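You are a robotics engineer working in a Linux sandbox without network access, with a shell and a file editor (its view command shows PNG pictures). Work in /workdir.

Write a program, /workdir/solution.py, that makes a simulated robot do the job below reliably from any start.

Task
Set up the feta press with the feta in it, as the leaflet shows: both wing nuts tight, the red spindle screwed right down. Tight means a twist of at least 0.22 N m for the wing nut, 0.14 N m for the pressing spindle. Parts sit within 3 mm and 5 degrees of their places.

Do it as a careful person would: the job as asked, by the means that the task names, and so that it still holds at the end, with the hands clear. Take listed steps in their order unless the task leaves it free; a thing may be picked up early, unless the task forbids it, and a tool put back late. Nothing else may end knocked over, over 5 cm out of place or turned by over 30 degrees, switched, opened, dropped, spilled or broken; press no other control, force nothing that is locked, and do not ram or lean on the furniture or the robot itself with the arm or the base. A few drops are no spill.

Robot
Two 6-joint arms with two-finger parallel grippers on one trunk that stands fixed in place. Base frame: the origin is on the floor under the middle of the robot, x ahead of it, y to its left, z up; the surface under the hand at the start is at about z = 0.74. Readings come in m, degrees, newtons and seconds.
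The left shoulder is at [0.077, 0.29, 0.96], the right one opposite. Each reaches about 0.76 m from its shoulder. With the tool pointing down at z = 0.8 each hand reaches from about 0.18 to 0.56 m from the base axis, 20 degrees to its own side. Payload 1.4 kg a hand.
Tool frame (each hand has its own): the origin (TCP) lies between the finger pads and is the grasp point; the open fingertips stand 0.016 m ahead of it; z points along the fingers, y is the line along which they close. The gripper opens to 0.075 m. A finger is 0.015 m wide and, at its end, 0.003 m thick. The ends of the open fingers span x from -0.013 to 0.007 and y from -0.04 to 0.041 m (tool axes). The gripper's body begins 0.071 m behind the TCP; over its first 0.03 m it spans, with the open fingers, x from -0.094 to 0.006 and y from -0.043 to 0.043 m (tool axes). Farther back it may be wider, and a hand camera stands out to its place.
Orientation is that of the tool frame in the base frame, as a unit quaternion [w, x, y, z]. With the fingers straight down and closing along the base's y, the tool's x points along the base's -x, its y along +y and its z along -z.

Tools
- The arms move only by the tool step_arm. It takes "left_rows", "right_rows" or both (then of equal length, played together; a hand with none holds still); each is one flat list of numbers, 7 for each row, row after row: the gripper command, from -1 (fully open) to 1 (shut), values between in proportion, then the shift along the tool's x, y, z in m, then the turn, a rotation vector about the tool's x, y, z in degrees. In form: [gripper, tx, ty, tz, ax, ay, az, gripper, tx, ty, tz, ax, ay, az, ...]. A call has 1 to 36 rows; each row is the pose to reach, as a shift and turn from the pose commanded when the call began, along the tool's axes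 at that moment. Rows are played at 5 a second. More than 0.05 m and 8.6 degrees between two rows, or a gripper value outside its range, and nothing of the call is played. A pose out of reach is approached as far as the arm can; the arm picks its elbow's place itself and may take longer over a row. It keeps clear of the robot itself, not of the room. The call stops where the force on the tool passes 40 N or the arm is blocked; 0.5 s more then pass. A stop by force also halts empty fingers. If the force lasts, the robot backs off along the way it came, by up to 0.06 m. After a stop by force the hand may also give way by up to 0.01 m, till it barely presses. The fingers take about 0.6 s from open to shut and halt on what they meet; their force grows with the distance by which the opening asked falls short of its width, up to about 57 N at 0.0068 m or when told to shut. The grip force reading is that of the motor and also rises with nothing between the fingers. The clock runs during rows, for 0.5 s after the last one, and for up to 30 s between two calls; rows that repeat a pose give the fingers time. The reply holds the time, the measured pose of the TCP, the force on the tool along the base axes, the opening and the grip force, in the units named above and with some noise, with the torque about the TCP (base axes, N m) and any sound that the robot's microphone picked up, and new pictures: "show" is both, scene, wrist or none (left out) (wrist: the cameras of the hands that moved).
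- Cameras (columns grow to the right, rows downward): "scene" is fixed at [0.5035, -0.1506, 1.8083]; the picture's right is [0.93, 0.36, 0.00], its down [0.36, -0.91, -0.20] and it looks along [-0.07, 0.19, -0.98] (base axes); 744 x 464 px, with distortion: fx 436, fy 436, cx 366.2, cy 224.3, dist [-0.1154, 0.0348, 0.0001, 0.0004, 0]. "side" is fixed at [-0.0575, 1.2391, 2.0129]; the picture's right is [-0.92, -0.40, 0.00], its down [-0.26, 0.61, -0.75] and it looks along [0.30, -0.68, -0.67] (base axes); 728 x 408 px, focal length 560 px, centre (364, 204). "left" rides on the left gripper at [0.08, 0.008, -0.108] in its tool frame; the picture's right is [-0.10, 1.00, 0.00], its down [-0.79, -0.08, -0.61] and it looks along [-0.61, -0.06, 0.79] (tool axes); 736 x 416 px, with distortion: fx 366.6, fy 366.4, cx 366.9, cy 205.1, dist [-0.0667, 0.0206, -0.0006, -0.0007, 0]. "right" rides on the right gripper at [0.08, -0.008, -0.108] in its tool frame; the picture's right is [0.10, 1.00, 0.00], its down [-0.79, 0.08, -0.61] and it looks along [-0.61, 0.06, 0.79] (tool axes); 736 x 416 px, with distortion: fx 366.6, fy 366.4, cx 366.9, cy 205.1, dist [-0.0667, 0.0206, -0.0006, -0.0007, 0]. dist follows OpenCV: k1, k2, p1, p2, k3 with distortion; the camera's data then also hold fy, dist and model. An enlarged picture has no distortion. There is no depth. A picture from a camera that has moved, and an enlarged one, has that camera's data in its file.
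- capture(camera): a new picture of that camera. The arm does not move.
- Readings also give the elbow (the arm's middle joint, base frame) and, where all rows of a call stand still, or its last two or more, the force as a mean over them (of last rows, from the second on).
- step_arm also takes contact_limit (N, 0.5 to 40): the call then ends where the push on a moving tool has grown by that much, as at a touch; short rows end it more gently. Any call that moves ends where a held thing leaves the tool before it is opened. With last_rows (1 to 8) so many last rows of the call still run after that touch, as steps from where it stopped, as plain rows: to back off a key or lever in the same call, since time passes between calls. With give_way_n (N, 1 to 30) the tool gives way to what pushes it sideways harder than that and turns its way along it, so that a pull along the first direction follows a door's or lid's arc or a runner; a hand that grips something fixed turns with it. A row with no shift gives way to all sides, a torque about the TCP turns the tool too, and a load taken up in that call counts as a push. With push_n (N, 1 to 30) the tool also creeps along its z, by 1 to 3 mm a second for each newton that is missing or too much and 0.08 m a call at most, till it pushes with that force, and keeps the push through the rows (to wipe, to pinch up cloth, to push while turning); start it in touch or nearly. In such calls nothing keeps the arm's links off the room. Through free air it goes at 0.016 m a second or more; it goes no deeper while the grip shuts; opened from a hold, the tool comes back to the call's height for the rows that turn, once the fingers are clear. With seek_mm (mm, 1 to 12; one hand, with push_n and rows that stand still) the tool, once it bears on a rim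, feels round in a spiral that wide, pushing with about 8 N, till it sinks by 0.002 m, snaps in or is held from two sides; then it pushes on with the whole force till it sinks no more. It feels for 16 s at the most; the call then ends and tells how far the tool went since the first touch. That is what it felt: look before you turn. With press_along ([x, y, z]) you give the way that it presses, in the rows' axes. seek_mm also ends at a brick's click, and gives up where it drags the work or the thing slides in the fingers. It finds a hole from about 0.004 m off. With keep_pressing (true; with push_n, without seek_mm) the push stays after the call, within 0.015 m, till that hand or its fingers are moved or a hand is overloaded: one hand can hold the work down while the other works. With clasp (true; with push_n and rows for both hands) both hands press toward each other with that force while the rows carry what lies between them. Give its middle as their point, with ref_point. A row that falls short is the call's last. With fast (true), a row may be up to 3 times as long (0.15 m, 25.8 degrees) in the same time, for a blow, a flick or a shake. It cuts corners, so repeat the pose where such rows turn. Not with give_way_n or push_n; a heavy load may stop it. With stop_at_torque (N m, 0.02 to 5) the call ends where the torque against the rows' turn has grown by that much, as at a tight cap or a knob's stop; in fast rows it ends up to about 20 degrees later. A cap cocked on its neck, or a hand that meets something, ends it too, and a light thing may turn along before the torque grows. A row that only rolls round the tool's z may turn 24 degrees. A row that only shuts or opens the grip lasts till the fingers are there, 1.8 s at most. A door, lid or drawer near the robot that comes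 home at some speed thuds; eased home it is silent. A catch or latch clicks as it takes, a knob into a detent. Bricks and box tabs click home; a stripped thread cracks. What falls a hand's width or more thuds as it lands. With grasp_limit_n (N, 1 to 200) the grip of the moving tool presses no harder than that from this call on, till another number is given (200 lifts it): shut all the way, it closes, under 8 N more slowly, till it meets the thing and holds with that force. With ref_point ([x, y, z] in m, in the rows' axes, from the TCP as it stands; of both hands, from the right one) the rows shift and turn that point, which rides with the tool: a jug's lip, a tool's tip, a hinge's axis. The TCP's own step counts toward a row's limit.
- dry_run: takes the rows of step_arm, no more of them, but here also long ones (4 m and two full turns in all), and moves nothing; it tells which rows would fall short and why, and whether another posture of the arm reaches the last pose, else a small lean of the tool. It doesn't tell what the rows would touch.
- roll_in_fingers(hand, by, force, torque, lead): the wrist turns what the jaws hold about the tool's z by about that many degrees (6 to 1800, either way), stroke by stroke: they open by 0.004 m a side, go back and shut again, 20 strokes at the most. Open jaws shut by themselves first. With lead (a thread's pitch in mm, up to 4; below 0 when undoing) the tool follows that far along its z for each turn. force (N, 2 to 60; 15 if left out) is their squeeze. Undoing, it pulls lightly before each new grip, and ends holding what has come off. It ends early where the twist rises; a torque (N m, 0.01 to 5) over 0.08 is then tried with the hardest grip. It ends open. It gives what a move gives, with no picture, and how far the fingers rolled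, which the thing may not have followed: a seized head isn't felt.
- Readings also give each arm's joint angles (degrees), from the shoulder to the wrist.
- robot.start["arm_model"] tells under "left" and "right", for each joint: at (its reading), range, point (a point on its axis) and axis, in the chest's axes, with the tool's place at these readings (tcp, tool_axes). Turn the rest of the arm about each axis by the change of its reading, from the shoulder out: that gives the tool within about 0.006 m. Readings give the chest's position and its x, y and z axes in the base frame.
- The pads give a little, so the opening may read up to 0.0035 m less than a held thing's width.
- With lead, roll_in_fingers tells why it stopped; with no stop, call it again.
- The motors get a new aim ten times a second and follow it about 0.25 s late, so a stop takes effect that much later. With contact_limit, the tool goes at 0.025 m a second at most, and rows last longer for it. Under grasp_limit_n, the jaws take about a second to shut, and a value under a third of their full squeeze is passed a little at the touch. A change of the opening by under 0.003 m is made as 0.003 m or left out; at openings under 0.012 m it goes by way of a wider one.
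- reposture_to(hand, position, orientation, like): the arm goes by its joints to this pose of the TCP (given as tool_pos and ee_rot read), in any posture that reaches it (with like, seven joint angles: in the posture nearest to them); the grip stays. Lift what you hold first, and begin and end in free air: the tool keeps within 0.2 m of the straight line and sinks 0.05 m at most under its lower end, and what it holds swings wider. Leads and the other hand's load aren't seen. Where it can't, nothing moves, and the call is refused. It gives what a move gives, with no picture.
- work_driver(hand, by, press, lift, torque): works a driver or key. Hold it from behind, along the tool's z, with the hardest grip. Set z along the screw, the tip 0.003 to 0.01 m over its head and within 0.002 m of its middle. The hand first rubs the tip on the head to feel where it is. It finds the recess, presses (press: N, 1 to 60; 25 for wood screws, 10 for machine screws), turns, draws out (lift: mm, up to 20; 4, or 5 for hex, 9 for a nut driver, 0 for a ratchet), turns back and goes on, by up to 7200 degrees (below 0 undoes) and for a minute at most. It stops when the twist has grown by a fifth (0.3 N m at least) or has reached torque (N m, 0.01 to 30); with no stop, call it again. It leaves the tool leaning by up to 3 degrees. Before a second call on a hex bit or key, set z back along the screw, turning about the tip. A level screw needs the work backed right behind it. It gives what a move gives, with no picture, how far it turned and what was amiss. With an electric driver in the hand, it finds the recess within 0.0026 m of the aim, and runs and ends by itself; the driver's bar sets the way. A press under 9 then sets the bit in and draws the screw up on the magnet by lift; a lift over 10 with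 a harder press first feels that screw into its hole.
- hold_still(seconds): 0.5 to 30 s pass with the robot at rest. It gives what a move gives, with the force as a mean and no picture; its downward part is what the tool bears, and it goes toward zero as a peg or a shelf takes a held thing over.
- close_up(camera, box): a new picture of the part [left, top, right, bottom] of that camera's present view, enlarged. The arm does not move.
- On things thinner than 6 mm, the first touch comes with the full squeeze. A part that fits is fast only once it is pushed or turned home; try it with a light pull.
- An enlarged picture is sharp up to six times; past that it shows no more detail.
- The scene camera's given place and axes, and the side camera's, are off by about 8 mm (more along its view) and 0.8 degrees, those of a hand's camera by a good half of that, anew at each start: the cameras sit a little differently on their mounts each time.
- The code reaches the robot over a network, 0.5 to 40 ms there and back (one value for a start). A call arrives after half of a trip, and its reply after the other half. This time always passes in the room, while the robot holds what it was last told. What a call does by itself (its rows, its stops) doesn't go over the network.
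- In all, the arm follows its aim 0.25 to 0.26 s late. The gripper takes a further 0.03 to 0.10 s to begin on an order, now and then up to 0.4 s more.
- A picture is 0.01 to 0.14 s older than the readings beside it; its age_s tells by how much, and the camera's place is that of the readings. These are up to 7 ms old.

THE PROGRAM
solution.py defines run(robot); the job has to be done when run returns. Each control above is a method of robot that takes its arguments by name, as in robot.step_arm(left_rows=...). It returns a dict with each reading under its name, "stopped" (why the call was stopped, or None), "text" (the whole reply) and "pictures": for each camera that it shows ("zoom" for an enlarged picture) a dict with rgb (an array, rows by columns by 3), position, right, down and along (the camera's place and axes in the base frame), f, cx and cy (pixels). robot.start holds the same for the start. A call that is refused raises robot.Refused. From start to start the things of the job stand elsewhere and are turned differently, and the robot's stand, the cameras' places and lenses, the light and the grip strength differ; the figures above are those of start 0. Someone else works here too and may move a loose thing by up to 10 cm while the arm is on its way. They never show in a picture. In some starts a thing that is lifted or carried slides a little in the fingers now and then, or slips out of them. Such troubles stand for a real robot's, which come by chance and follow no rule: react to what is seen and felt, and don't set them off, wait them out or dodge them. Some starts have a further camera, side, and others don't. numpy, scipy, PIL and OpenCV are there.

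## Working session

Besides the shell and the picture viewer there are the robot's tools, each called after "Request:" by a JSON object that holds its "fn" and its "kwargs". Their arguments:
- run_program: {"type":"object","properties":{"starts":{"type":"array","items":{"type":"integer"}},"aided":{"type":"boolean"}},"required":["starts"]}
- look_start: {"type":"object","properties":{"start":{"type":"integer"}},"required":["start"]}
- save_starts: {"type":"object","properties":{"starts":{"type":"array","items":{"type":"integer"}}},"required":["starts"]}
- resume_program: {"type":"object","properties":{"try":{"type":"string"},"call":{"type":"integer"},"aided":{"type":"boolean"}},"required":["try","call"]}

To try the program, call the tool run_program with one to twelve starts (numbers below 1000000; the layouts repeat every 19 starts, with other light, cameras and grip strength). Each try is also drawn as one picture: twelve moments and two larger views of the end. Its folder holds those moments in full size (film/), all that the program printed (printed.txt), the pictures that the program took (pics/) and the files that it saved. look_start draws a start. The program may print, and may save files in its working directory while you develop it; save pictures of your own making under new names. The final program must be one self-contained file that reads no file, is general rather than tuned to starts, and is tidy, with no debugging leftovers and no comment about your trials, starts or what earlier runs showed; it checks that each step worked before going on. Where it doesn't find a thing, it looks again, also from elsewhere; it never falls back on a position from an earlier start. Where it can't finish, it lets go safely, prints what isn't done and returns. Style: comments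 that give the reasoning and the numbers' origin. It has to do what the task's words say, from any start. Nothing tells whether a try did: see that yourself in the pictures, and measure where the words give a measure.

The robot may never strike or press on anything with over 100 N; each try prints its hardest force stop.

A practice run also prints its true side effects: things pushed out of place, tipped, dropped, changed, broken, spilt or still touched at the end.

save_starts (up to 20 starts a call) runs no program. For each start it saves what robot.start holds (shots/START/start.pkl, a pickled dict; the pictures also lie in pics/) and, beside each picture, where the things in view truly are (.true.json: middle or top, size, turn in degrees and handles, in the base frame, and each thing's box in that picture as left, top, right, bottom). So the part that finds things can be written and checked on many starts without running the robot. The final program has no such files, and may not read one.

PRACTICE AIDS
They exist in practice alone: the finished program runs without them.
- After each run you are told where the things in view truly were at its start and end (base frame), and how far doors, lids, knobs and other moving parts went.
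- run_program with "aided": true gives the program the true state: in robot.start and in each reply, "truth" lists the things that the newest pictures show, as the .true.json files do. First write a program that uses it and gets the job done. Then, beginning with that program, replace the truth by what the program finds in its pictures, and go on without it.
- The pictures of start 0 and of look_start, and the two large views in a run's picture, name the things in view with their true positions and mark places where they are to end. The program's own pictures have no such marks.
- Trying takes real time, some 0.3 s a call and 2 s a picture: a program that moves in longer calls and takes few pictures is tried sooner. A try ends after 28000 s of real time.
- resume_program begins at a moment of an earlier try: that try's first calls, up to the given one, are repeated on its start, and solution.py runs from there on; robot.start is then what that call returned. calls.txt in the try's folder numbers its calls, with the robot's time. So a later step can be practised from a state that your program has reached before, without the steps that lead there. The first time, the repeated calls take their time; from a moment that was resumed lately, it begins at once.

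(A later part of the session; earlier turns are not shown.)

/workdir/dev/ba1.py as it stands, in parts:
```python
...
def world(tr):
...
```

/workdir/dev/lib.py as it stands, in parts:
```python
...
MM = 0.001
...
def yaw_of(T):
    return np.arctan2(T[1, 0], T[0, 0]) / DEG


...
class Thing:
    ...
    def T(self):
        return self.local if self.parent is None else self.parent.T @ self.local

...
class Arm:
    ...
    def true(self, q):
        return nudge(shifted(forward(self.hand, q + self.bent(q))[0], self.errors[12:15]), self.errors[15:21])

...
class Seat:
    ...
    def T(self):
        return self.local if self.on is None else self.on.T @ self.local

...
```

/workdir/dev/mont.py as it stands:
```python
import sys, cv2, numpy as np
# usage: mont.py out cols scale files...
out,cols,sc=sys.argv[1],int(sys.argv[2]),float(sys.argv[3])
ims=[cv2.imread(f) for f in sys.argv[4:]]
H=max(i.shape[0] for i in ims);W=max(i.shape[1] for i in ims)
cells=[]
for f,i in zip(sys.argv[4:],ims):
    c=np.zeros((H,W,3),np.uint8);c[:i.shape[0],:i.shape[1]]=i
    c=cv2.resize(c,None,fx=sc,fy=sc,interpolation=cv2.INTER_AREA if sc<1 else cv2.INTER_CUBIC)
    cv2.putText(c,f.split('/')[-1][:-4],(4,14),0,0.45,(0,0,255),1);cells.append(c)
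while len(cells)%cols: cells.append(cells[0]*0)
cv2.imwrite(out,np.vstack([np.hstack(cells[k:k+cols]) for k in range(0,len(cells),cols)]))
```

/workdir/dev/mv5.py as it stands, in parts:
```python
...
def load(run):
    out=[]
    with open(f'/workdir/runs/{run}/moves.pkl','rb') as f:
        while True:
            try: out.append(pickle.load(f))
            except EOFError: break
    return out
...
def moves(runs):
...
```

```bash
cd /workdir; ls runs/032_start28/ov | grep -E "07[2-8]"| head -30; ls runs/032_start28/film | head -20; python3 dev/mont.py /tmp/m.png 2 1 runs/032_start28/ov/0722_spindle.jpg runs/032_start28/ov/0726_spindle.jpg runs/032_start28/ov/0779_spindle.jpg runs/032_start28/ov/0773_spindle.jpg; dev/lg 032_start28 780 800 200 | grep -v "route rows\|see "
```

```text
0072_bar.jpg
0072_tray.jpg
0077_bar.jpg
0077_tray.jpg
0722_spindle.jpg
0726_spindle.jpg
0732_spindle.jpg
0737_spindle.jpg
0745_spindle.jpg
0750_spindle.jpg
0758_spindle.jpg
0762_spindle.jpg
0768_spindle.jpg
0773_spindle.jpg
0779_spindle.jpg
0784_spindle.jpg
00_0s.png
01_65s.png
02_100s.png
03_155s.png
04_224s.png
05_319s.png
06_398s.png
07_540s.png
08_753s.png
09_929s.png
10_1092s.png
11_1228s.png
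 781 1189.9 step r 1 {'grasp_limit_n': 200} p [495. -197.1 856.1] q [14 40 78 50 -9 36] w60.0 g0 F [1.54, 0.42, -0.12] M [-0.03, 0.01, 0.02] 
 782 1191.0 step r 3 p [501.9 -199.2 808.9] q [13 44 83 40 -9 36] w60.0 g0 F [0.4, 0.2, 1.2] M [0.04, 0.03, 0.01] 
 783 1192.0 step r 2 p [499.8 -199.2 805.4] q [13 44 83 40 -9 36] w60.0 g0 F [-0.9, 0.4, 0.3] M [-0.02, 0.03, -0.03] 
 783 1192.0 steer miss [0.1 -0.2 -0.3 0.2 -0.1 -0.]
 786 1193.3 step r 2 p [501.2 -200.2 799.7] q [13 45 82 39 -9 35] w60.0 g0 F [-2.5, 0.1, 0.4] M [-0.07, 0.01, 0.0] 
 786 1193.3 steer miss [0.1 -0.4 -1.1 0. 0. -0.]
 787 1194.7 step r 2 {'contact_limit': 5} p [502.3 -200.5 788.6] q [13 47 82 38 -8 35] w60.0 g0 F [1.9, 0.4, 3.3] M [0.08, 0.01, 0.03] STOP stopped in row 2 (right hand): touch; the commanded pose now
 788 1195.7 step r 2 p [496.7 -197.3 817.] q [14 43 82 42 -8 35] w60.0 g0 F [0.5, -0.2, -0.4] M [-0.01, -0.02, 0.03] 
 788 1195.7 !! take the fingers met something on their way to the spindle
 788 1195.7 !! start_thread the fingers met something on their way to the spindle
 788 1195.7 TROUBLE the fingers met something on their way to the spindle
 788 1195.7 >> recover 
 788 1195.7 >> start_thread spindle 
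 788 1195.7 leg spindle right grasp [0. 8.7 58.3] z [0.0, -0.97, -0.26] y [-1.0, -0.0, -0.0] via [442.7 83.3 761.2] cpu 3.5
 788 1195.7 >> take right spindle 
 789 1200.6 step r 4 p [496.1 -198.1 855.4] q [14 40 78 49 -9 36] w60.0 g0 F [0.24, 0.01, -0.29] M [0.0, -0.01, 0.02] 
 792 1201.7 step r 1 {'grasp_limit_n': 200} p [496.2 -198.1 855.5] q [14 40 78 49 -9 36] w60.0 g0 F [0.22, 0.22, -0.6] M [-0.01, -0.03, 0.03] 
 793 1202.8 step r 3 p [500.4 -199. 808.9] q [13 44 82 41 -9 36] w60.0 g0 F [-0.6, -0.3, 0.4] M [0.0, 0.06, -0.01] 
 794 1203.7 step r 2 p [498.8 -199.5 804.6] q [13 44 83 40 -9 36] w60.0 g0 F [-1.7, -0.8, 1.1] M [0.01, -0.02, 0.01] 
 794 1203.7 steer miss [-1.2 -0.4 -1. -0.2 0.1 -0.3]
 797 1205.0 step r 2 p [502. -201.3 800.7] q [13 45 83 39 -9 34] w60.0 g0 F [-1.1, -0.2, 0.2] M [-0.01, 0.0, -0.01] 
 798 1206.0 step r 2 p [501.5 -200. 800.7] q [13 45 82 39 -8 34] w60.0 g0 F [1.0, -0.1, 0.4] M [-0.02, 0.03, 0.0] 
 798 1206.0 steer miss [0.2 0.5 -0.1 0.3 -0.1 0.2]
 799 1207.5 step r 2 {'contact_limit': 5} p [503.7 -200.5 788.9] q [13 47 83 37 -8 34] w60.0 g0 F [1.3, 0.7, 3.6] M [0.07, -0.03, 0.01] STOP stopped in row 2 (right hand): touch; the commanded pose no
 800 1208.4 step r 2 p [495.5 -199.1 817.5] q [14 43 83 42 -8 35] w60.0 g0 F [0.6, 0.3, -0.4] M [0.02, -0.04, -0.01] 
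 800 1208.4 !! take the fingers met something on their way to the spindle
 800 1208.4 !! start_thread the fingers met something on their way to the spindle
 800 1208.4 TROUBLE the fingers met something on their way to the spindle
 800 1208.4 >> recover 
 800 1208.4 >> start_thread spindle 
 800 1208.4 leg spindle right grasp [0. 9. 56.] z [0.0, -1.0, -0.0] y [-1.0, -0.0, -0.0] via [445. -22. 773.2] cpu 3.5
 800 1208.4 >> take right spindle 
```

View /tmp/m.png

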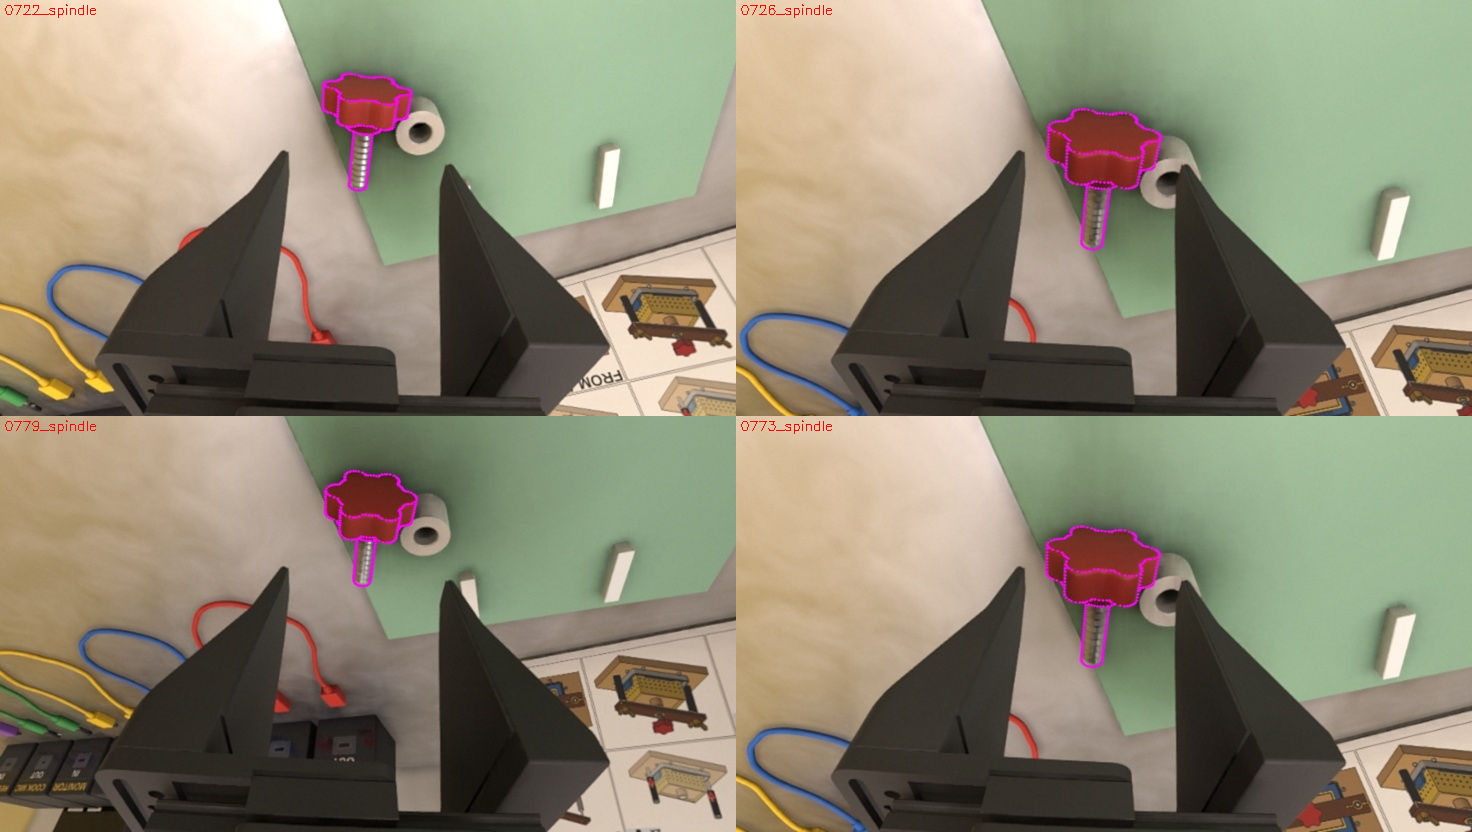

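```bash
cd /workdir/dev; export PYTHONPATH=.:$PYTHONPATH; cat off.py; cat tru.py; python3 - <<'E'
import pickle,dv
from lib import *
R,n=pickle.load(open('/workdir/runs/032_start28/ck_spindle.pkl','rb'))
for t in R.world.things: print(t.kind,(t.T[:3,3]/MM).round(1),round(yaw_of(t.T)))
import json,glob
for k in range(19):
    j=json.load(open(glob.glob('/workdir/shots/%d/pics/*scene*.true.json'%k)[0]))
    L=j if isinstance(j,list) else j.get('things',j)
    print(k,[(o['name'][:14],np.round(np.array(o.get('centre',o.get('top')))*1000).tolist(),np.round(np.array(o['size'])*1000).tolist()) for o in L if 'spindle' in o['name'] or 'hold' in o['name']])
print([o['name'] for o in L])
E
```

```text
"""offline helpers"""
from lib import *
import lib,pickle,json,glob,sys
from PIL import Image
np.set_printoptions(suppress=True,linewidth=220,precision=2)
def mm(d): return np.r_[d[:3]/MM,d[3:]/DEG]
def pics(run): return sorted(glob.glob(f'/workdir/runs/{run}/pics/*.png'))
def pic(f):
    d=json.load(open(f[:-4]+'.json')); d['rgb']=np.array(Image.open(f).convert('RGB')); return Picture(d)
def ck(run,name):
    rig=pickle.load(open(f'/workdir/runs/{run}/ck_{name}.pkl','rb'))[0]
    for t in rig.world.things: t.shape=SHAPES[t.kind]
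    return rig
def draw(p,sights,box=None,k=3):
    im=cv2.resize(p.rgb[:,:,::-1],None,fx=k,fy=k,interpolation=cv2.INTER_CUBIC)
    for s in sights:
        for u in s.pixels: cv2.circle(im,(int((u[0]+.5)*k*16-8),int((u[1]+.5)*k*16-8)),20,(255,0,255),-1,cv2.LINE_AA,4)
    return im if box is None else im[box[1]*k:box[3]*k,box[0]*k:box[2]*k]
import json,glob
def truth(k):
    out=[]
    for f in sorted(glob.glob(f'/workdir/shots/{k%19}/pics/*.true.json')):
        for o in json.load(open(f))['things']:
            if not any(o['name']==p['name'] and o['centre']==p['centre'] for p in out): out.append(o)
    return out
base [392.9 178.  740. ] -6
leaflet [829.2  37.2 732.8] 3
green board [ 497.4 -108.2  740.1] 89
white board [507.8 426.4 740. ] 89
bar [393.2 178.3 850.8] 174
drain [391.4 179.  768.1] -6
mould [392.3 177.6 774.4] 174
plate [392.7 176.2 814.2] 174
tube [480.3 168.4 764.2] 174
spindle [ 559.9 -225.   773.1] -113
tray [392.6 179.4 764.2] 174
feta [391.5 175.7 774.4] -7
nut [480.6 168.9 865.2] 57
nut [305.7 188.  865. ] 162
cradle [ 629.8 -115.   747.1] 89
peg [561.8 521.9 752. ] -2
peg [561.8 522.  752. ] 0
tube [305.4 187.9 764.4] -66
0 [('pressing spind', [571.0, -251.0, 783.0], [48.0, 43.0, 63.0])]
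1 [('pressing spind', [572.0, -267.0, 783.0], [48.0, 43.0, 63.0])]
2 [('pressing spind', [407.0, -258.0, 773.0], [48.0, 43.0, 63.0])]
3 [('pressing spind', [492.0, -204.0, 783.0], [48.0, 43.0, 63.0])]
4 [('pressing spind', [461.0, -184.0, 773.0], [48.0, 43.0, 63.0])]
5 [('pressing spind', [460.0, -249.0, 783.0], [48.0, 43.0, 63.0])]
6 [('pressing spind', [545.0, -224.0, 783.0], [48.0, 43.0, 63.0])]
7 [('pressing spind', [553.0, -111.0, 773.0], [48.0, 43.0, 63.0])]
8 [('pressing spind', [482.0, -148.0, 773.0], [48.0, 43.0, 63.0])]
9 [('pressing spind', [533.0, -207.0, 773.0], [48.0, 43.0, 63.0])]
10 [('pressing spind', [490.0, -314.0, 773.0], [48.0, 43.0, 63.0])]
11 [('pressing spind', [429.0, -328.0, 773.0], [48.0, 43.0, 63.0])]
12 [('pressing spind', [507.0, -248.0, 773.0], [48.0, 43.0, 63.0])]
13 [('pressing spind', [446.0, -154.0, 773.0], [48.0, 43.0, 63.0])]
14 [('pressing spind', [562.0, -304.0, 773.0], [48.0, 43.0, 63.0])]
15 [('pressing spind', [448.0, -180.0, 783.0], [48.0, 43.0, 63.0])]
16 [('pressing spind', [511.0, -232.0, 773.0], [48.0, 43.0, 63.0])]
17 [('pressing spind', [471.0, -317.0, 783.0], [48.0, 43.0, 63.0])]
18 [('pressing spind', [411.0, -396.0, 773.0], [48.0, 43.0, 63.0])]
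['press base', 'drip tray', 'drain plate', 'cheese mould', 'feta block', 'pressing plate', 'cross bar', 'spacer tube', 'spacer tube', 'wing nut', 'wing nut', 'pressing spindle', 'white prep board', 'green prep board', 'feta press leaflet']
```

```bash
cd /workdir; dev/lg 032_start38 205 345 200 | grep -v "route rows\|see base\|see green\|see tray\|see drain\|see mould\|see plate\|see bar\|see tube\|steer miss" | head -130
```

```text
 205 284.2 step r 2 {'contact_limit': 5} p [534.5 -163.5 795.] q [12 63 52 62 29 -81] w68.6 g0 F [0.1, -0.6, 0.8] M [0.0, -0.01, 0.02] 
 206 285.1 step r 2 p [535.9 -163.3 793.9] q [12 63 52 62 29 -81] w68.6 g0 F [-0.5, 0.3, 0.1] M [-0.04, -0.01, -0.03] 
 207 286.8 step r 1 {'grasp_limit_n': 5} p [535.7 -163.3 792.7] q [12 63 52 62 29 -81] w54.0 g7 F [-0.16, -0.31, 0.59] M [-0.03, -0.08, -0.03] 
 208 287.7 step r 2 p [534.3 -163.5 814.3] q [12 62 49 66 29 -81] w54.0 g7 F [-0.8, 0.1, -3.6] M [0.02, -0.03, 0.01] 
 209 287.7 see feta right f366 True [0.84 0.92 n107] [0.84 0.92 n107] d [-0.1 2.4 -0.5 0.6 -0.3 0.1]
 209 287.7 taken [-3.2 0. 0.1 0.2 -0.6 -0.2]
 209 287.7 leg feta right grasp [-7.8 -0.2 41.1] z [0.49, 0.0, -0.87] y [0.0, 1.0, 0.0] via [406.2 -5.9 740.] cpu 2.8
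 209 287.7 >> hover right 
 210 294.7 step r 17 p [396.5 -8.3 808.7] q [43 39 94 25 -16 28] w54.0 g7 F [-0.45, -0.5, -1.85] M [-0.03, 0.05, 0.0] 
 211 294.7 see feta right f366 True [0.82 1.00 n109] [0.82 1.00 n110] d [0.1 0. 0. 0. 0.1 -0.]
 211 294.7 aim [-3.4 -1.2 27.3 -0.2 0.3 0.6] stray 4.0 infingers [-3.3 0.1 0.1 0.2 -0.6 -0.2]
 211 294.7 >> set_down right 
 212 296.0 step r 2 p [398.8 -7.1 785.3] q [43 42 94 22 -17 28] w54.0 g7 F [0.7, 0.2, -1.1] M [0.02, 0.05, 0.0] 
 213 296.9 step r 2 {'contact_limit': 3} p [399.7 -7. 780.6] q [43 43 94 21 -17 28] w54.0 g8 F [-0.8, 0.4, 1.8] M [-0.07, 0.08, 0.05] 
 213 296.9 >> release right 
 214 297.9 step r 1 p [401. -5.8 780.4] q [43 43 95 20 -17 28] w61.0 g0 F [0.15, 0.33, 0.75] M [-0.04, -0.02, 0.03] 
 215 298.8 step r 2 p [383.6 -7.3 813.2] q [45 36 98 23 -17 30] w61.0 g0 F [1.1, 0.3, -0.9] M [0.05, -0.01, -0.01] 
 216 298.8 see feta right f366 True [0.80 1.00 n126] [0.80 1.00 n126] d [-0.6 -0.2 0.7 -0. 0.7 0.2]
 216 298.8 leg feta left grasp [0. 0. 44.] z [0.0, 0.0, -1.0] y [0.0, 1.0, 0.0] direct cpu 0.0
 216 298.8 >> take left feta 
 217 306.0 step r 32 p [77.3 -576.5 1002.8] q [-81 5 94 81 0 -1] w61.0 g0 F [-0.02, 0.21, -0.45] M [-0.01, 0.03, -0.02] 
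 218 312.8 step l 31 p [406.2 -6.7 862.4] q [-37 55 50 72 0 -44] w72.5 g0 F [0.6, 0.0, 0.6] M [-0.01, 0.03, 0.0] 
 219 312.8 see spindle left f366 True [0.68 0.99 n219] d [-0.2 -0.4 1.2 -0.2 -0.1 -0.]
 219 312.8 see feta left f366 True [0.85 1.00 n97] [0.85 1.00 n97] d [-0.6 -0.9 0.6 0.1 0. -0.4]
 220 314.4 step l 1 {'grasp_limit_n': 200} p [406. -6.7 860.8] q [-37 55 50 72 0 -44] w68.6 g0 F [0.57, -0.7, 0.28] M [0.0, -0.01, 0.03] 
 221 315.5 step l 3 p [407.6 -6.9 812.] q [-37 57 57 63 0 -44] w68.6 g0 F [-0.7, -0.6, 0.9] M [-0.03, 0.03, 0.02] 
 222 315.5 see feta left f366 True [0.82 1.00 n120] [0.82 1.00 n120] d [-0.2 0. -0.1 0.1 -0. -0.]
 223 316.6 step l 2 p [407.4 -6.7 804.1] q [-37 58 58 61 0 -44] w68.6 g0 F [1.4, 0.0, 0.1] M [-0.01, 0.01, 0.0] 
 224 318.1 step l 2 {'contact_limit': 5} p [406.8 -6.4 785.2] q [-37 59 60 59 0 -44] w68.6 g0 F [-1.5, 0.6, -0.1] M [0.04, 0.0, 0.02] 
 225 319.0 step l 2 p [406.9 -6.7 784.8] q [-37 59 60 58 0 -44] w68.6 g0 F [-0.3, 1.1, 0.8] M [0.02, -0.01, 0.01] 
 226 320.8 step l 1 {'grasp_limit_n': 5} p [407.5 -7.3 784.] q [-37 60 59 59 0 -44] w54.3 g5 F [-0.46, 0.21, 0.14] M [-0.05, -0.05, -0.03] 
 227 321.7 step l 2 p [407.4 -7.3 806.] q [-37 59 56 63 0 -44] w54.3 g5 F [0.7, -0.3, -3.5] M [0.01, -0.01, 0.0] 
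 228 321.7 see feta left f366 True [0.78 0.87 n111] [0.78 0.87 n111] d [0.1 -0.1 -0.1 -0. -0.7 0.1]
 228 321.7 taken [0.4 -0.1 -0.9 0.1 -0.8 -0.1]
 228 321.7 leg feta left grasp [1. 0. 43.] z [-0.01, 0.0, -1.0] y [0.0, 1.0, 0.0] direct cpu 0.0
 228 321.7 >> hover left 
 229 325.1 step l 12 p [337.9 151.5 932.9] q [-23 18 94 65 0 -27] w54.3 g4 F [0.09, 0.15, -2.02] M [-0.02, -0.03, 0.01] 
 230 325.1 see feta left f366 True [0.78 0.68 n110] [0.78 0.69 n110] d [0.2 -0.2 -0.3 -0.3 -0.4 0.]
 230 325.1 aim [-40.7 42.6 116. -0.6 -1.1 0.3] stray 60.0 infingers [0.2 -0.4 -0.7 0.4 -1.2 -0.2]
 231 327.3 step l 5 p [381. 107. 927.8] q [-27 32 76 71 0 -30] w54.3 g5 F [-1.21, 0.63, -2.72] M [-0.03, -0.02, -0.04] 
 232 327.3 see feta left f366 False [0.79 0.59 n111] [0.79 0.60 n111] d [-0. -0. -0. 0. 0. -0.]
 232 327.3 !! hover the feta isn't in the fingers as it was
 232 327.3 !! stack the feta isn't in the fingers as it was
 232 327.3 TROUBLE the feta isn't in the fingers as it was
 232 327.3 >> recover 
 232 327.3 >> shed left
 233 330.0 hold l 0 {'seconds': 2} p [381.1 106.6 927.8] q [-27 32 76 71 0 -30] w54.3 g5 F [-1.22, 0.5, -2.54] M [-0.01, -0.04, -0.01] 
 234 332.9 step l 10 p [386.2 343.9 855.] q [8 29 97 53 1 5] w54.3 g5 F [1.18, 0.48, -2.51] M [-0.01, -0.03, -0.04] 
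 235 336.4 step l 4 {'contact_limit': 4} p [385.8 344.2 792.9] q [8 35 103 41 1 5] w54.3 g5 F [0.1, 0.1, -0.6] M [-0.04, -0.01, -0.01] STOP stopped in row 2 (left hand): touch; the commanded pose now 
 236 337.3 step l 1 p [385.5 344.2 792.7] q [8 35 103 41 1 5] w75.0 g0 F [0.68, 0.28, -0.51] M [0.0, -0.01, 0.05] 
 237 338.3 step l 2 p [386. 344.4 832.3] q [8 31 99 49 1 5] w75.0 g0 F [-0.9, -0.3, -1.3] M [-0.03, -0.01, 0.0] 
 237 338.3 >> find_on_press feta
 238 341.8 step l 15 p [329.5 88.2 950.4] q [-31 19 89 69 0 -60] w75.0 g0 F [-0.07, -0.19, -0.53] M [-0.01, -0.03, 0.0] 
 239 341.8 see feta left f366 True [0.66 0.99 n74] [0.70 1.00 n73] d [0.3 1.3 -0.2 -1.9 -1.7 -3.1]
 240 341.8 see feta left f925 True [0.73 1.00 n74] d [0.3 0.4 0.2 1.7 -0.2 1.]
 240 341.8 >> stack feta 
 240 341.8 leg feta left grasp [0. 0. 44.] z [0.0, 0.0, -1.0] y [0.0, 1.0, 0.0] direct cpu 0.0
 240 341.8 >> take left feta 
 241 345.5 step l 13 p [379.8 347.5 870.7] q [9 24 100 52 1 7] w75.0 g0 F [0.0, -0.1, 0.4] M [-0.01, -0.02, -0.02] 
 242 345.5 see feta left f366 True [0.79 1.00 n110] [0.79 1.00 n110] d [0.8 -2.4 0. -1. 0.8 2.]
 243 346.9 step l 1 {'grasp_limit_n': 200} p [379.9 347.4 871.3] q [9 24 100 52 1 7] w68.9 g0 F [-0.03, 0.0, 0.62] M [0.0, 0.01, 0.0] 
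 244 348.0 step l 3 p [386. 345.8 818.5] q [9 31 103 43 0 6] w68.9 g0 F [-0.4, 0.5, 1.4] M [0.03, -0.01, 0.0] 
 245 348.0 see feta left f366 False [0.33 1.00 n121] [0.43 1.00 n98] d [-0. 0. -0. -0. -0. -0.]
 245 348.0 !! take the feta isn't where it was
 245 348.0 !! stack the feta isn't where it was
 245 348.0 TROUBLE the feta isn't where it was
 245 348.0 >> recover 
 245 348.0 >> find_again feta
 245 348.0 >> take_stock feta
 246 353.3 step l 22 p [98.3 533.1 999.6] q [81 6 94 80 0 1] w68.9 g0 F [-0.27, 1.05, 0.39] M [-0.02, 0.02, -0.02] 
 259 353.3 see spindle scene f1403 True [0.82 0.98 n206] [0.83 1.00 n205] d [0. -0. -0. -0. -0. 0.]
 259 353.3 see nut scene f1403 True [0.34 0.85 n179] [0.71 0.96 n172] d [2.1 0.2 -0. -0.2 0.1 4.7]
 259 353.3 see nut scene f1403 True [0.42 0.86 n172] [0.78 0.97 n180] d [1.6 1.2 -0.1 -0.2 -0. 4.9]
 259 353.3 see feta scene f1403 True [0.77 1.00 n120] [0.78 1.00 n121] d [0.1 0. 0. -0. -0. -0.]
 259 353.3 >> stack feta 
 259 353.3 leg feta left grasp [0. 0. 44.] z [0.0, 0.0, -1.0] y [0.0, 1.0, 0.0] direct cpu 0.0
 259 353.3 >> take left feta 
 260 361.2 step l 19 p [411.6 252.1 872.3] q [-6 31 90 56 0 -9] w68.9 g0 F [-0.5, -0.5, 0.0] M [0.01, 0.04, 0.0] 
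 261 361.2 see feta left f366 True [0.79 1.00 n82] [0.79 1.00 n90] d [0.2 0.4 -0.7 0. -0.1 -0.1]
 262 362.3 step l 1 {'grasp_limit_n': 200} p [411.8 250.5 873.6] q [-6 31 90 56 0 -9] w68.9 g0 F [-0.09, -0.19, 0.33] M [-0.03, 0.02, -0.04] 
 263 363.4 step l 3 p [407.8 250.1 821.1] q [-6 35 97 46 1 -9] w68.9 g0 F [-0.7, 0.2, 0.4] M [-0.01, -0.01, 0.0] 
 264 363.4 see feta left f366 True [0.73 1.00 n120] [0.74 1.00 n120] d [0.6 -0.7 0.4 -0. -0.1 0.3]
 265 364.5 step l 2 p [408.5 250. 814.5] q [-6 35 97 45 1 -10] w68.9 g0 F [-1.1, 0.7, -0.4] M [-0.02, 0.0, 0.02] 
 266 365.5 step l 2 p [408.6 250.2 813.8] q [-6 35 97 45 1 -10] w68.9 g0 F [1.1, 0.3, -1.7] M [-0.02, 0.01, 0.02] 
 267 366.4 step l 2 p [409.2 250. 815.4] q [-6 35 97 45 1 -10] w68.9 g0 F [1.1, -0.7, -0.7] M [0.03, 0.01, 0.0] 
 268 367.9 step l 2 {'contact_limit': 5} p [410.6 250.2 799.2] q [-6 37 98 41 1 -10] w68.9 g0 F [-0.1, -0.3, 0.6] M [0.03, -0.01, 0.01] 
 269 368.8 step l 2 p [409.6 249.7 794.8] q [-6 38 98 42 1 -9] w68.9 g0 F [-1.3, 0.9, 0.9] M [0.01, 0.01, 0.02] 
 270 371.0 step l 1 {'grasp_limit_n': 5} p [408.6 249.7 794.] q [-6 38 98 42 1 -9] w53.8 g8 F [-0.76, 0.05, 0.22] M [0.04, -0.02, 0.02] 
 271 371.9 step l 2 p [409.7 249.7 817.9] q [-6 36 96 46 1 -9] w53.8 g8 F [-0.2, 0.5, -2.8] M [-0.02, -0.02, -0.03] 
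 272 371.9 see feta left f366 True [0.75 0.93 n101] [0.75 0.93 n101] d [1.2 0. -1.7 0.1 -1.8 0.1]
 272 371.9 taken [-2.3 -0.1 -0.3 -0. -2.4 -0.1]
 272 371.9 leg feta left grasp [-0.4 0.1 43.7] z [-0.04, -0.0, -1.0] y [0.0, 1.0, -0.0] direct cpu 0.0
 272 371.9 >> hover left 
 273 374.6 step l 8 p [336. 152.4 928.6] q [-23 19 94 66 0 -26] w53.8 g8 F [0.6, -0.11, -2.1] M [0.04, 0.01, -0.02] 
 274 374.6 see feta left f366 False [0.79 0.57 n101] [0.79 0.57 n101] d [-0. 0. -0. 0. -0. 0.]
 274 374.6 !! hover the feta isn't in the fingers as it was
 274 374.6 !! stack the feta isn't in the fingers as it was
 274 374.6 TROUBLE the feta isn't in the fingers as it was
 274 374.6 >> recover 
 274 374.6 >> shed left
 275 377.6 hold l 0 {'seconds': 2} p [336.1 151.1 929.] q [-23 19 94 66 0 -26] w53.8 g7 F [0.57, -0.2, -2.44] M [0.02, 0.03, -0.02] 
 276 384.0 step l 27 p [385.6 -23.2 846.2] q [-50 44 73 59 2 92] w53.8 g8 F [0.6, 0.0, -2.4] M [0.03, 0.0, 0.0] 
 277 387.5 step l 4 {'contact_limit': 4} p [386. -23.7 784.6] q [-50 50 79 49 2 92] w53.8 g8 F [-1.6, 1.4, -1.3] M [0.02, -0.03, -0.04] STOP stopped in row 2 (left hand): touch; the commanded pose now
 278 388.4 step l 1 p [387.4 -23.8 785.1] q [-50 50 78 49 2 93] w75.0 g0 F [-0.86, 1.34, -0.12] M [0.0, -0.01, -0.04] 
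 279 389.3 step l 2 p [386.3 -23.7 822.] q [-50 47 75 56 2 93] w75.0 g0 F [0.5, -0.5, -0.5] M [-0.02, -0.01, 0.02] 
 279 389.3 >> find_on_press feta
 280 397.1 step l 36 p [327.5 90.7 951.1] q [-31 18 90 69 1 -60] w75.0 g0 F [1.6, -0.7, 0.6] M [0.01, 0.03, -0.01] 
 281 398.0 step l 2 p [329.2 90.6 950.1] q [-30 18 90 69 0 -60] w75.0 g0 F [-0.2, 1.7, -0.3] M [0.01, 0.0, -0.02] 
 282 398.0 see feta left f366 True [0.73 0.67 n91] [0.73 0.72 n93] d [2.5 0.4 -1. -1.4 -2. 0.3]
 283 398.0 see feta left f727 True [0.76 0.71 n100] d [-0.2 0.5 0.1 0.9 0.3 0.1]
 283 398.0 >> stack feta 
 283 398.0 leg feta left grasp [0. 0. 44.] z [0.0, 0.0, -1.0] y [-0.0, -1.0, -0.0] direct cpu 0.0
 283 398.0 >> take left feta 
 284 400.7 step l 8 p [386.6 -22. 862.6] q [-38 45 68 63 0 -76] w75.0 g0 F [0.3, 0.0, 0.0] M [0.02, -0.02, 0.0] 
 285 400.7 see feta left f366 True [0.80 1.00 n99] [0.80 1.00 n101] d [0.8 -0. 0.3 0.5 0.4 0.4]
 286 402.2 step l 1 {'grasp_limit_n': 200} p [386.1 -22.4 860.6] q [-39 45 69 62 0 -77] w68.9 g0 F [0.27, -0.04, 0.42] M [0.01, 0.01, 0.0] 
 287 403.3 step l 3 p [387.5 -23.1 809.9] q [-39 49 73 54 0 -77] w68.9 g0 F [-0.7, 0.4, -0.2] M [0.0, 0.06, 0.03] 
 288 403.3 see feta left f366 True [0.81 1.00 n127] [0.80 1.00 n128] d [-0.3 0.2 0.4 0.5 0.3 -0.5]
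 289 404.7 step l 2 p [387.6 -23.3 805.1] q [-39 50 74 53 0 -76] w68.9 g0 F [0.4, -0.3, 0.9] M [0.0, -0.02, -0.02] 
 290 405.7 step l 2 p [387.7 -24. 803.6] q [-39 51 72 55 0 -76] w68.9 g0 F [-0.8, 0.9, -0.5] M [-0.02, -0.01, 0.03] 
 291 406.6 step l 2 p [385.5 -22.2 801.8] q [-39 51 72 55 0 -76] w68.9 g0 F [1.3, -1.0, -0.6] M [0.01, -0.05, 0.02] 
 292 407.5 step l 2 p [386.2 -23.1 804.6] q [-39 50 73 54 0 -76] w68.9 g0 F [1.7, -1.3, -0.3] M [-0.04, 0.0, 0.0] 
 293 409.0 step l 2 {'contact_limit': 5} p [387.5 -24.3 788.4] q [-39 51 74 51 0 -76] w68.9 g0 F [-0.8, 0.1, 0.4] M [0.01, 0.0, 0.0] 
 294 409.9 step l 2 p [386.3 -23.5 783.9] q [-39 52 74 51 0 -76] w68.9 g0 F [-0.8, 1.3, 0.4] M [-0.04, -0.03, -0.03] 
 295 411.6 step l 1 {'grasp_limit_n': 5} p [387.3 -23.2 783.8] q [-39 52 74 51 1 -76] w54.6 g3 F [-0.11, 0.3, 1.0] M [0.02, -0.02, 0.02] 
 296 412.6 step l 2 p [386.9 -22.7 805.3] q [-39 50 72 55 1 -76] w54.6 g3 F [1.0, -1.4, -2.1] M [-0.02, 0.03, 0.01] 
 297 412.6 see feta left f366 True [0.72 0.90 n116] [0.72 0.90 n116] d [-0.9 -0.6 0. 0.1 0.1 -0.]
 297 412.6 taken [1.8 0.1 -0.8 -0.2 0.2 0.]
 297 412.6 leg feta left grasp [-1.6 -0.1 43.2] z [-0.0, 0.0, -1.0] y [0.0, -1.0, -0.0] direct cpu 0.0
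 297 412.6 >> hover left 
```

```bash
cd /workdir/dev; export PYTHONPATH=.:$PYTHONPATH; cat mv5.py; python3 -c "import matplotlib; print(matplotlib.__version__)"; python3 - <<'E'
import pickle
f=open('/workdir/runs/032_start28/moves.pkl','rb')
L=[]
while True:
    try: L.append(pickle.load(f))
    except EOFError: break
for n,c,a,b,r in L:
    if n in(739,740,741,742): print(n,c,a); print(r['text']); print(r.keys())
E
```

```text
from off import *
def load(run):
    out=[]
    with open(f'/workdir/runs/{run}/moves.pkl','rb') as f:
        while True:
            try: out.append(pickle.load(f))
            except EOFError: break
    return out
def rd(r,h):
    w,x,y,z=r[h+'_ee_rot']; return pose(r[h+'_tool_pos'],Rotation.from_quat([x,y,z,w]).as_matrix())
def moves(runs):
    M=[]
    for run in runs:
        prev={}
        for n,control,a,before,r in load(run):
            hs=[h for h in HANDS if h+'_rows' in a]
            if not hs: continue
            h=hs[0]; rows=np.reshape(a[h+'_rows'],(-1,7)); A=before[h]; B=rd(r,h)
            ask=A@pose(rows[-1,1:4],Rotation.from_rotvec(rows[-1,4:]*DEG).as_matrix())
            m=dict(run=run,n=n,h=h,rows=len(rows),opt={k:v for k,v in a.items() if not k.endswith('rows')},A=A,B=B,ask=ask,stop=r['stopped'],prev=prev.get(h),r=r,
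                   step=gap(A,ask),miss=gap(ask,B),dq=joints(h,ask)-joints(h,A),mq=joints(h,B)-joints(h,ask),q=joints(h,A),grip=rows[-1,0])
            prev[h]=m; M.append(m)
    return M
if __name__=='__main__':
    M=moves([os.path.basename(d) for d in sorted(glob.glob('/workdir/runs/03[01]_*'))] if (os:=__import__('os')) else 0)
    print(len(M))
    for m in M:
        s=m['step']
        if 'contact_limit' in m['opt'] and np.linalg.norm(s[:2])<1.5*MM and s[2]<-5*MM:
            print(m['run'][4:],m['n'],'dz %.0f'%(s[2]/MM),'got',gap(m['A'],m['B'])[:3]/MM,'stop' if m['stop'] else '    ','mq',m['mq'] if not m['stop'] else '','dq',m['dq'],'prev dq',m['prev']['dq'],'prev mq',m['prev']['mq'])
739 step_arm {'right_rows': [-0.6266666666666667, 0.0008266166945273268, 0.0004422048803227156, 0.006485693337832443, 0.018125667381555584, -0.28494299820321245, 0.12039784954978816, -0.6266666666666667, 0.0008266166945273268, 0.0004422048803227156, 0.006485693337832443, 0.018125667381555636, -0.28494299820321245, 0.12039784954978816]}
time_s: 1142.9
left_tool_pos: [0.0964, 0.548, 0.9994]
left_ee_rot: [0.0, -0.644, 0.765, -0.001]
left_wrist_force: [-0.7, -0.2, 0.1]
left_torque: [0.0, 0.02, -0.01]
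left_gripper_width: 0.06
left_gripper_force: 0.1
left_joint angles: [-81.5, 5.0, 0.0, 94.9, 80.1, 89.9, -1.3]
left_elbow: [0.066, 0.343, 1.2231]
right_tool_pos: [0.5109, -0.1951, 0.8027]
right_ee_rot: [0.007, 0.201, 0.98, 0.004]
right_wrist_force: [0.3, -0.6, 0.4]
right_torque: [0.0, 0.0, 0.02]
right_gripper_width: 0.06
right_gripper_force: 0.1
right_joint angles: [10.1, 59.7, 0.0, 55.5, 63.9, 89.9, 33.3]
right_elbow: [0.3042, -0.2569, 1.093]
right joints allow a turn about the tool's z of: [80.0, -150.0]
chest position: [0.0, 0.0, 0.9598]
chest axes: [[1.0, 0.0, 0.0], [0.0, 1.0, 0.0], [0.0, 0.0, 1.0]]
dict_keys(['stopped', 'text', 'time_s', 'left_tool_pos', 'left_ee_rot', 'left_wrist_force', 'left_torque', 'left_gripper_width', 'left_gripper_force', 'left_joint angles', 'left_elbow', 'right_tool_pos', 'right_ee_rot', 'right_wrist_force', 'right_torque', 'right_gripper_width', 'right_gripper_force', 'right_joint angles', 'right_elbow', "right joints allow a turn about the tool's z of", 'chest position', 'chest axes'])
740 step_arm {'right_rows': [-0.6266666666666667, 0.0010561893085127005, -0.0007160708713488083, -7.834722039368192e-05, 0.09269478863833758, 0.17572365928788786, -0.11435783699491929, -0.6266666666666667, 0.0010561893085127005, -0.0007160708713488083, -7.834722039368192e-05, 0.09269478863833758, 0.17572365928788786, -0.11435783699491929]}
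time_s: 1143.9
left_tool_pos: [0.0964, 0.548, 0.9994]
left_ee_rot: [0.0, -0.644, 0.765, -0.001]
left_wrist_force: [0.9, 0.3, -0.1]
left_torque: [-0.02, 0.02, -0.01]
left_gripper_width: 0.06
left_gripper_force: 0.0
left_joint angles: [-81.5, 5.0, 0.0, 94.9, 80.1, 89.9, -1.3]
left_elbow: [0.066, 0.343, 1.2231]
right_tool_pos: [0.5082, -0.1958, 0.7998]
right_ee_rot: [0.004, 0.201, 0.98, 0.002]
right_wrist_force: [1.3, 0.0, 0.1]
right_torque: [-0.03, 0.03, -0.01]
right_gripper_width: 0.06
right_gripper_force: 0.0
right_joint angles: [10.1, 59.6, 0.0, 56.4, 63.6, 89.9, 33.3]
right_elbow: [0.3041, -0.257, 1.0941]
right joints allow a turn about the tool's z of: [80.0, -150.0]
chest position: [0.0, 0.0, 0.9598]
chest axes: [[1.0, 0.0, 0.0], [0.0, 1.0, 0.0], [0.0, 0.0, 1.0]]
dict_keys(['stopped', 'text', 'time_s', 'left_tool_pos', 'left_ee_rot', 'left_wrist_force', 'left_torque', 'left_gripper_width', 'left_gripper_force', 'left_joint angles', 'left_elbow', 'right_tool_pos', 'right_ee_rot', 'right_wrist_force', 'right_torque', 'right_gripper_width', 'right_gripper_force', 'right_joint angles', 'right_elbow', "right joints allow a turn about the tool's z of", 'chest position', 'chest axes'])
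741 step_arm {'right_rows': [-0.6266666666666667, -0.0011365513244265824, 0.0010582619423984314, -0.002971059141148591, -0.21037520541315752, -0.10835189043850023, -0.12285151054122835, -0.6266666666666667, -0.0011365513244265824, 0.0010582619423984314, -0.002971059141148591, -0.21037520541315752, -0.10835189043850023, -0.12285151054122835]}
time_s: 1144.8
left_tool_pos: [0.0964, 0.548, 0.9994]
left_ee_rot: [0.0, -0.644, 0.765, -0.001]
left_wrist_force: [-0.2, -0.9, -0.8]
left_torque: [0.0, 0.01, 0.01]
left_gripper_width: 0.06
left_gripper_force: 0.0
left_joint angles: [-81.5, 5.0, 0.0, 94.9, 80.1, 89.9, -1.3]
left_elbow: [0.066, 0.343, 1.2231]
right_tool_pos: [0.5099, -0.1951, 0.8024]
right_ee_rot: [0.007, 0.201, 0.98, 0.004]
right_wrist_force: [2.0, 0.1, -0.1]
right_torque: [-0.01, -0.01, -0.01]
right_gripper_width: 0.06
right_gripper_force: 0.0
right_joint angles: [10.1, 59.5, 0.0, 56.0, 63.6, 89.9, 33.3]
right_elbow: [0.3041, -0.257, 1.0941]
right joints allow a turn about the tool's z of: [80.0, -150.0]
chest position: [0.0, 0.0, 0.9598]
chest axes: [[1.0, 0.0, 0.0], [0.0, 1.0, 0.0], [0.0, 0.0, 1.0]]
dict_keys(['stopped', 'text', 'time_s', 'left_tool_pos', 'left_ee_rot', 'left_wrist_force', 'left_torque', 'left_gripper_width', 'left_gripper_force', 'left_joint angles', 'left_elbow', 'right_tool_pos', 'right_ee_rot', 'right_wrist_force', 'right_torque', 'right_gripper_width', 'right_gripper_force', 'right_joint angles', 'right_elbow', "right joints allow a turn about the tool's z of", 'chest position', 'chest axes'])
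742 step_arm {'right_rows': [-0.6266666666666667, -0.001089816738514826, -0.002145521210894865, 0.019651815340859247, 0.08207163218939122, 0.1923821823955958, 0.14575252013653178, -0.6266666666666667, -0.001089816738514826, -0.002145521210894865, 0.019651815340859247, 0.08207163218939122, 0.1923821823955958, 0.14575252013653178], 'contact_limit': 5}
time_s: 1146.4
left_tool_pos: [0.0964, 0.548, 0.9994]
left_ee_rot: [0.0, -0.644, 0.765, -0.001]
left_wrist_force: [0.6, 0.1, 0.1]
left_torque: [0.0, -0.01, 0.02]
left_gripper_width: 0.06
left_gripper_force: 0.1
left_joint angles: [-81.5, 5.0, 0.0, 94.9, 80.1, 89.9, -1.3]
left_elbow: [0.066, 0.343, 1.2231]
right_tool_pos: [0.5106, -0.1952, 0.7906]
right_ee_rot: [0.007, 0.203, 0.979, 0.007]
right_wrist_force: [-1.3, -0.9, 0.4]
right_torque: [0.03, 0.02, -0.01]
right_gripper_width: 0.06
right_gripper_force: 0.1
right_joint angles: [9.9, 60.4, 0.0, 56.9, 61.7, 89.6, 33.3]
right_elbow: [0.3058, -0.2571, 1.0899]
right joints allow a turn about the tool's z of: [80.0, -150.0]
chest position: [0.0, 0.0, 0.9598]
chest axes: [[1.0, 0.0, 0.0], [0.0, 1.0, 0.0], [0.0, 0.0, 1.0]]
stopped in row 2 (right hand): the force on the tool changed by as much as was asked; the commanded pose now lies on the row's line, as far along as the tool got
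dict_keys(['stopped', 'text', 'time_s', 'left_tool_pos', 'left_ee_rot', 'left_wrist_force', 'left_torque', 'left_gripper_width', 'left_gripper_force', 'left_joint angles', 'left_elbow', 'right_tool_pos', 'right_ee_rot', 'right_wrist_force', 'right_torque', 'right_gripper_width', 'right_gripper_force', 'right_joint angles', 'right_elbow', "right joints allow a turn about the tool's z of", 'chest position', 'chest axes', 'stopped in row 2 (right hand)'])Traceback (most recent call last):
  File "<string>", line 1, in <module>
    import matplotlib; print(matplotlib.__version__)
    ^^^^^^^^^^^^^^^^^
ModuleNotFoundError: No module named 'matplotlib'
```

```bash
cd /workdir/dev; export PYTHONPATH=.:$PYTHONPATH; cat > mv7.py <<'E'
from mv5 import *
import os
runs=[os.path.basename(d) for d in sorted(glob.glob('/workdir/runs/032_*'))]
M=moves(runs)
F=[m for m in M if not m['stop'] and not m['opt'] and m['prev'] and not m['prev']['stop'] and m['rows']==2 and np.linalg.norm(m['step'][:3])<9*MM and abs(m['grip']-m['prev']['grip'])<1e-6]
print(len(M),len(F))
W=330
im=np.full((W*2,W*5,3),255,'u1')
for row in (0,1):
  for j in range(5):
    o=np.array([W*j+W//2,W*row+W//2]); k=130
    cv2.line(im,(o[0]-W//2,o[1]),(o[0]+W//2,o[1]),(200,200,200)); cv2.line(im,(o[0],o[1]-W//2),(o[0],o[1]+W//2),(200,200,200)); cv2.line(im,(o[0]-W//2,o[1]+W//2),(o[0]+W//2,o[1]-W//2),(200,200,200))
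    for m in F:
        p=m['prev']; got=m['dq'][j]+m['mq'][j]; pg=p['dq'][j]+p['mq'][j]
        c=(0,0,255) if (pg if row==0 else p['mq'][j])>0 else (255,0,0)
        cv2.circle(im,(int(o[0]+k*m['dq'][j]),int(o[1]-k*got)),1,c,-1)
cv2.imwrite('/tmp/m.png',im)
for run in runs:
    G=[m for m in F if m['run']==run]
    print(run,len(G),'sd miss',np.std([m['miss'][:3]/MM for m in G],0),'mq',np.std([m['mq'] for m in G],0))
E
python3 mv7.py
```

```text
2879 998
032_start22 68 sd miss [0.78 0.55 1.01] mq [0.07 0.18 0.29 0.27 0.13 0.16]
032_start28 155 sd miss [0.89 0.66 1.26] mq [0.09 0.21 0.43 0.32 0.16 0.15]
032_start38 257 sd miss [0.75 0.59 1.24] mq [0.08 0.24 0.49 0.38 0.15 0.16]
032_start44 152 sd miss [0.81 0.61 1.14] mq [0.09 0.23 0.39 0.32 0.18 0.19]
032_start48 210 sd miss [0.79 0.81 1.23] mq [0.11 0.21 0.38 0.3  0.16 0.19]
032_start52 156 sd miss [0.88 0.77 1.4 ] mq [0.1  0.22 0.47 0.35 0.17 0.2 ]
```

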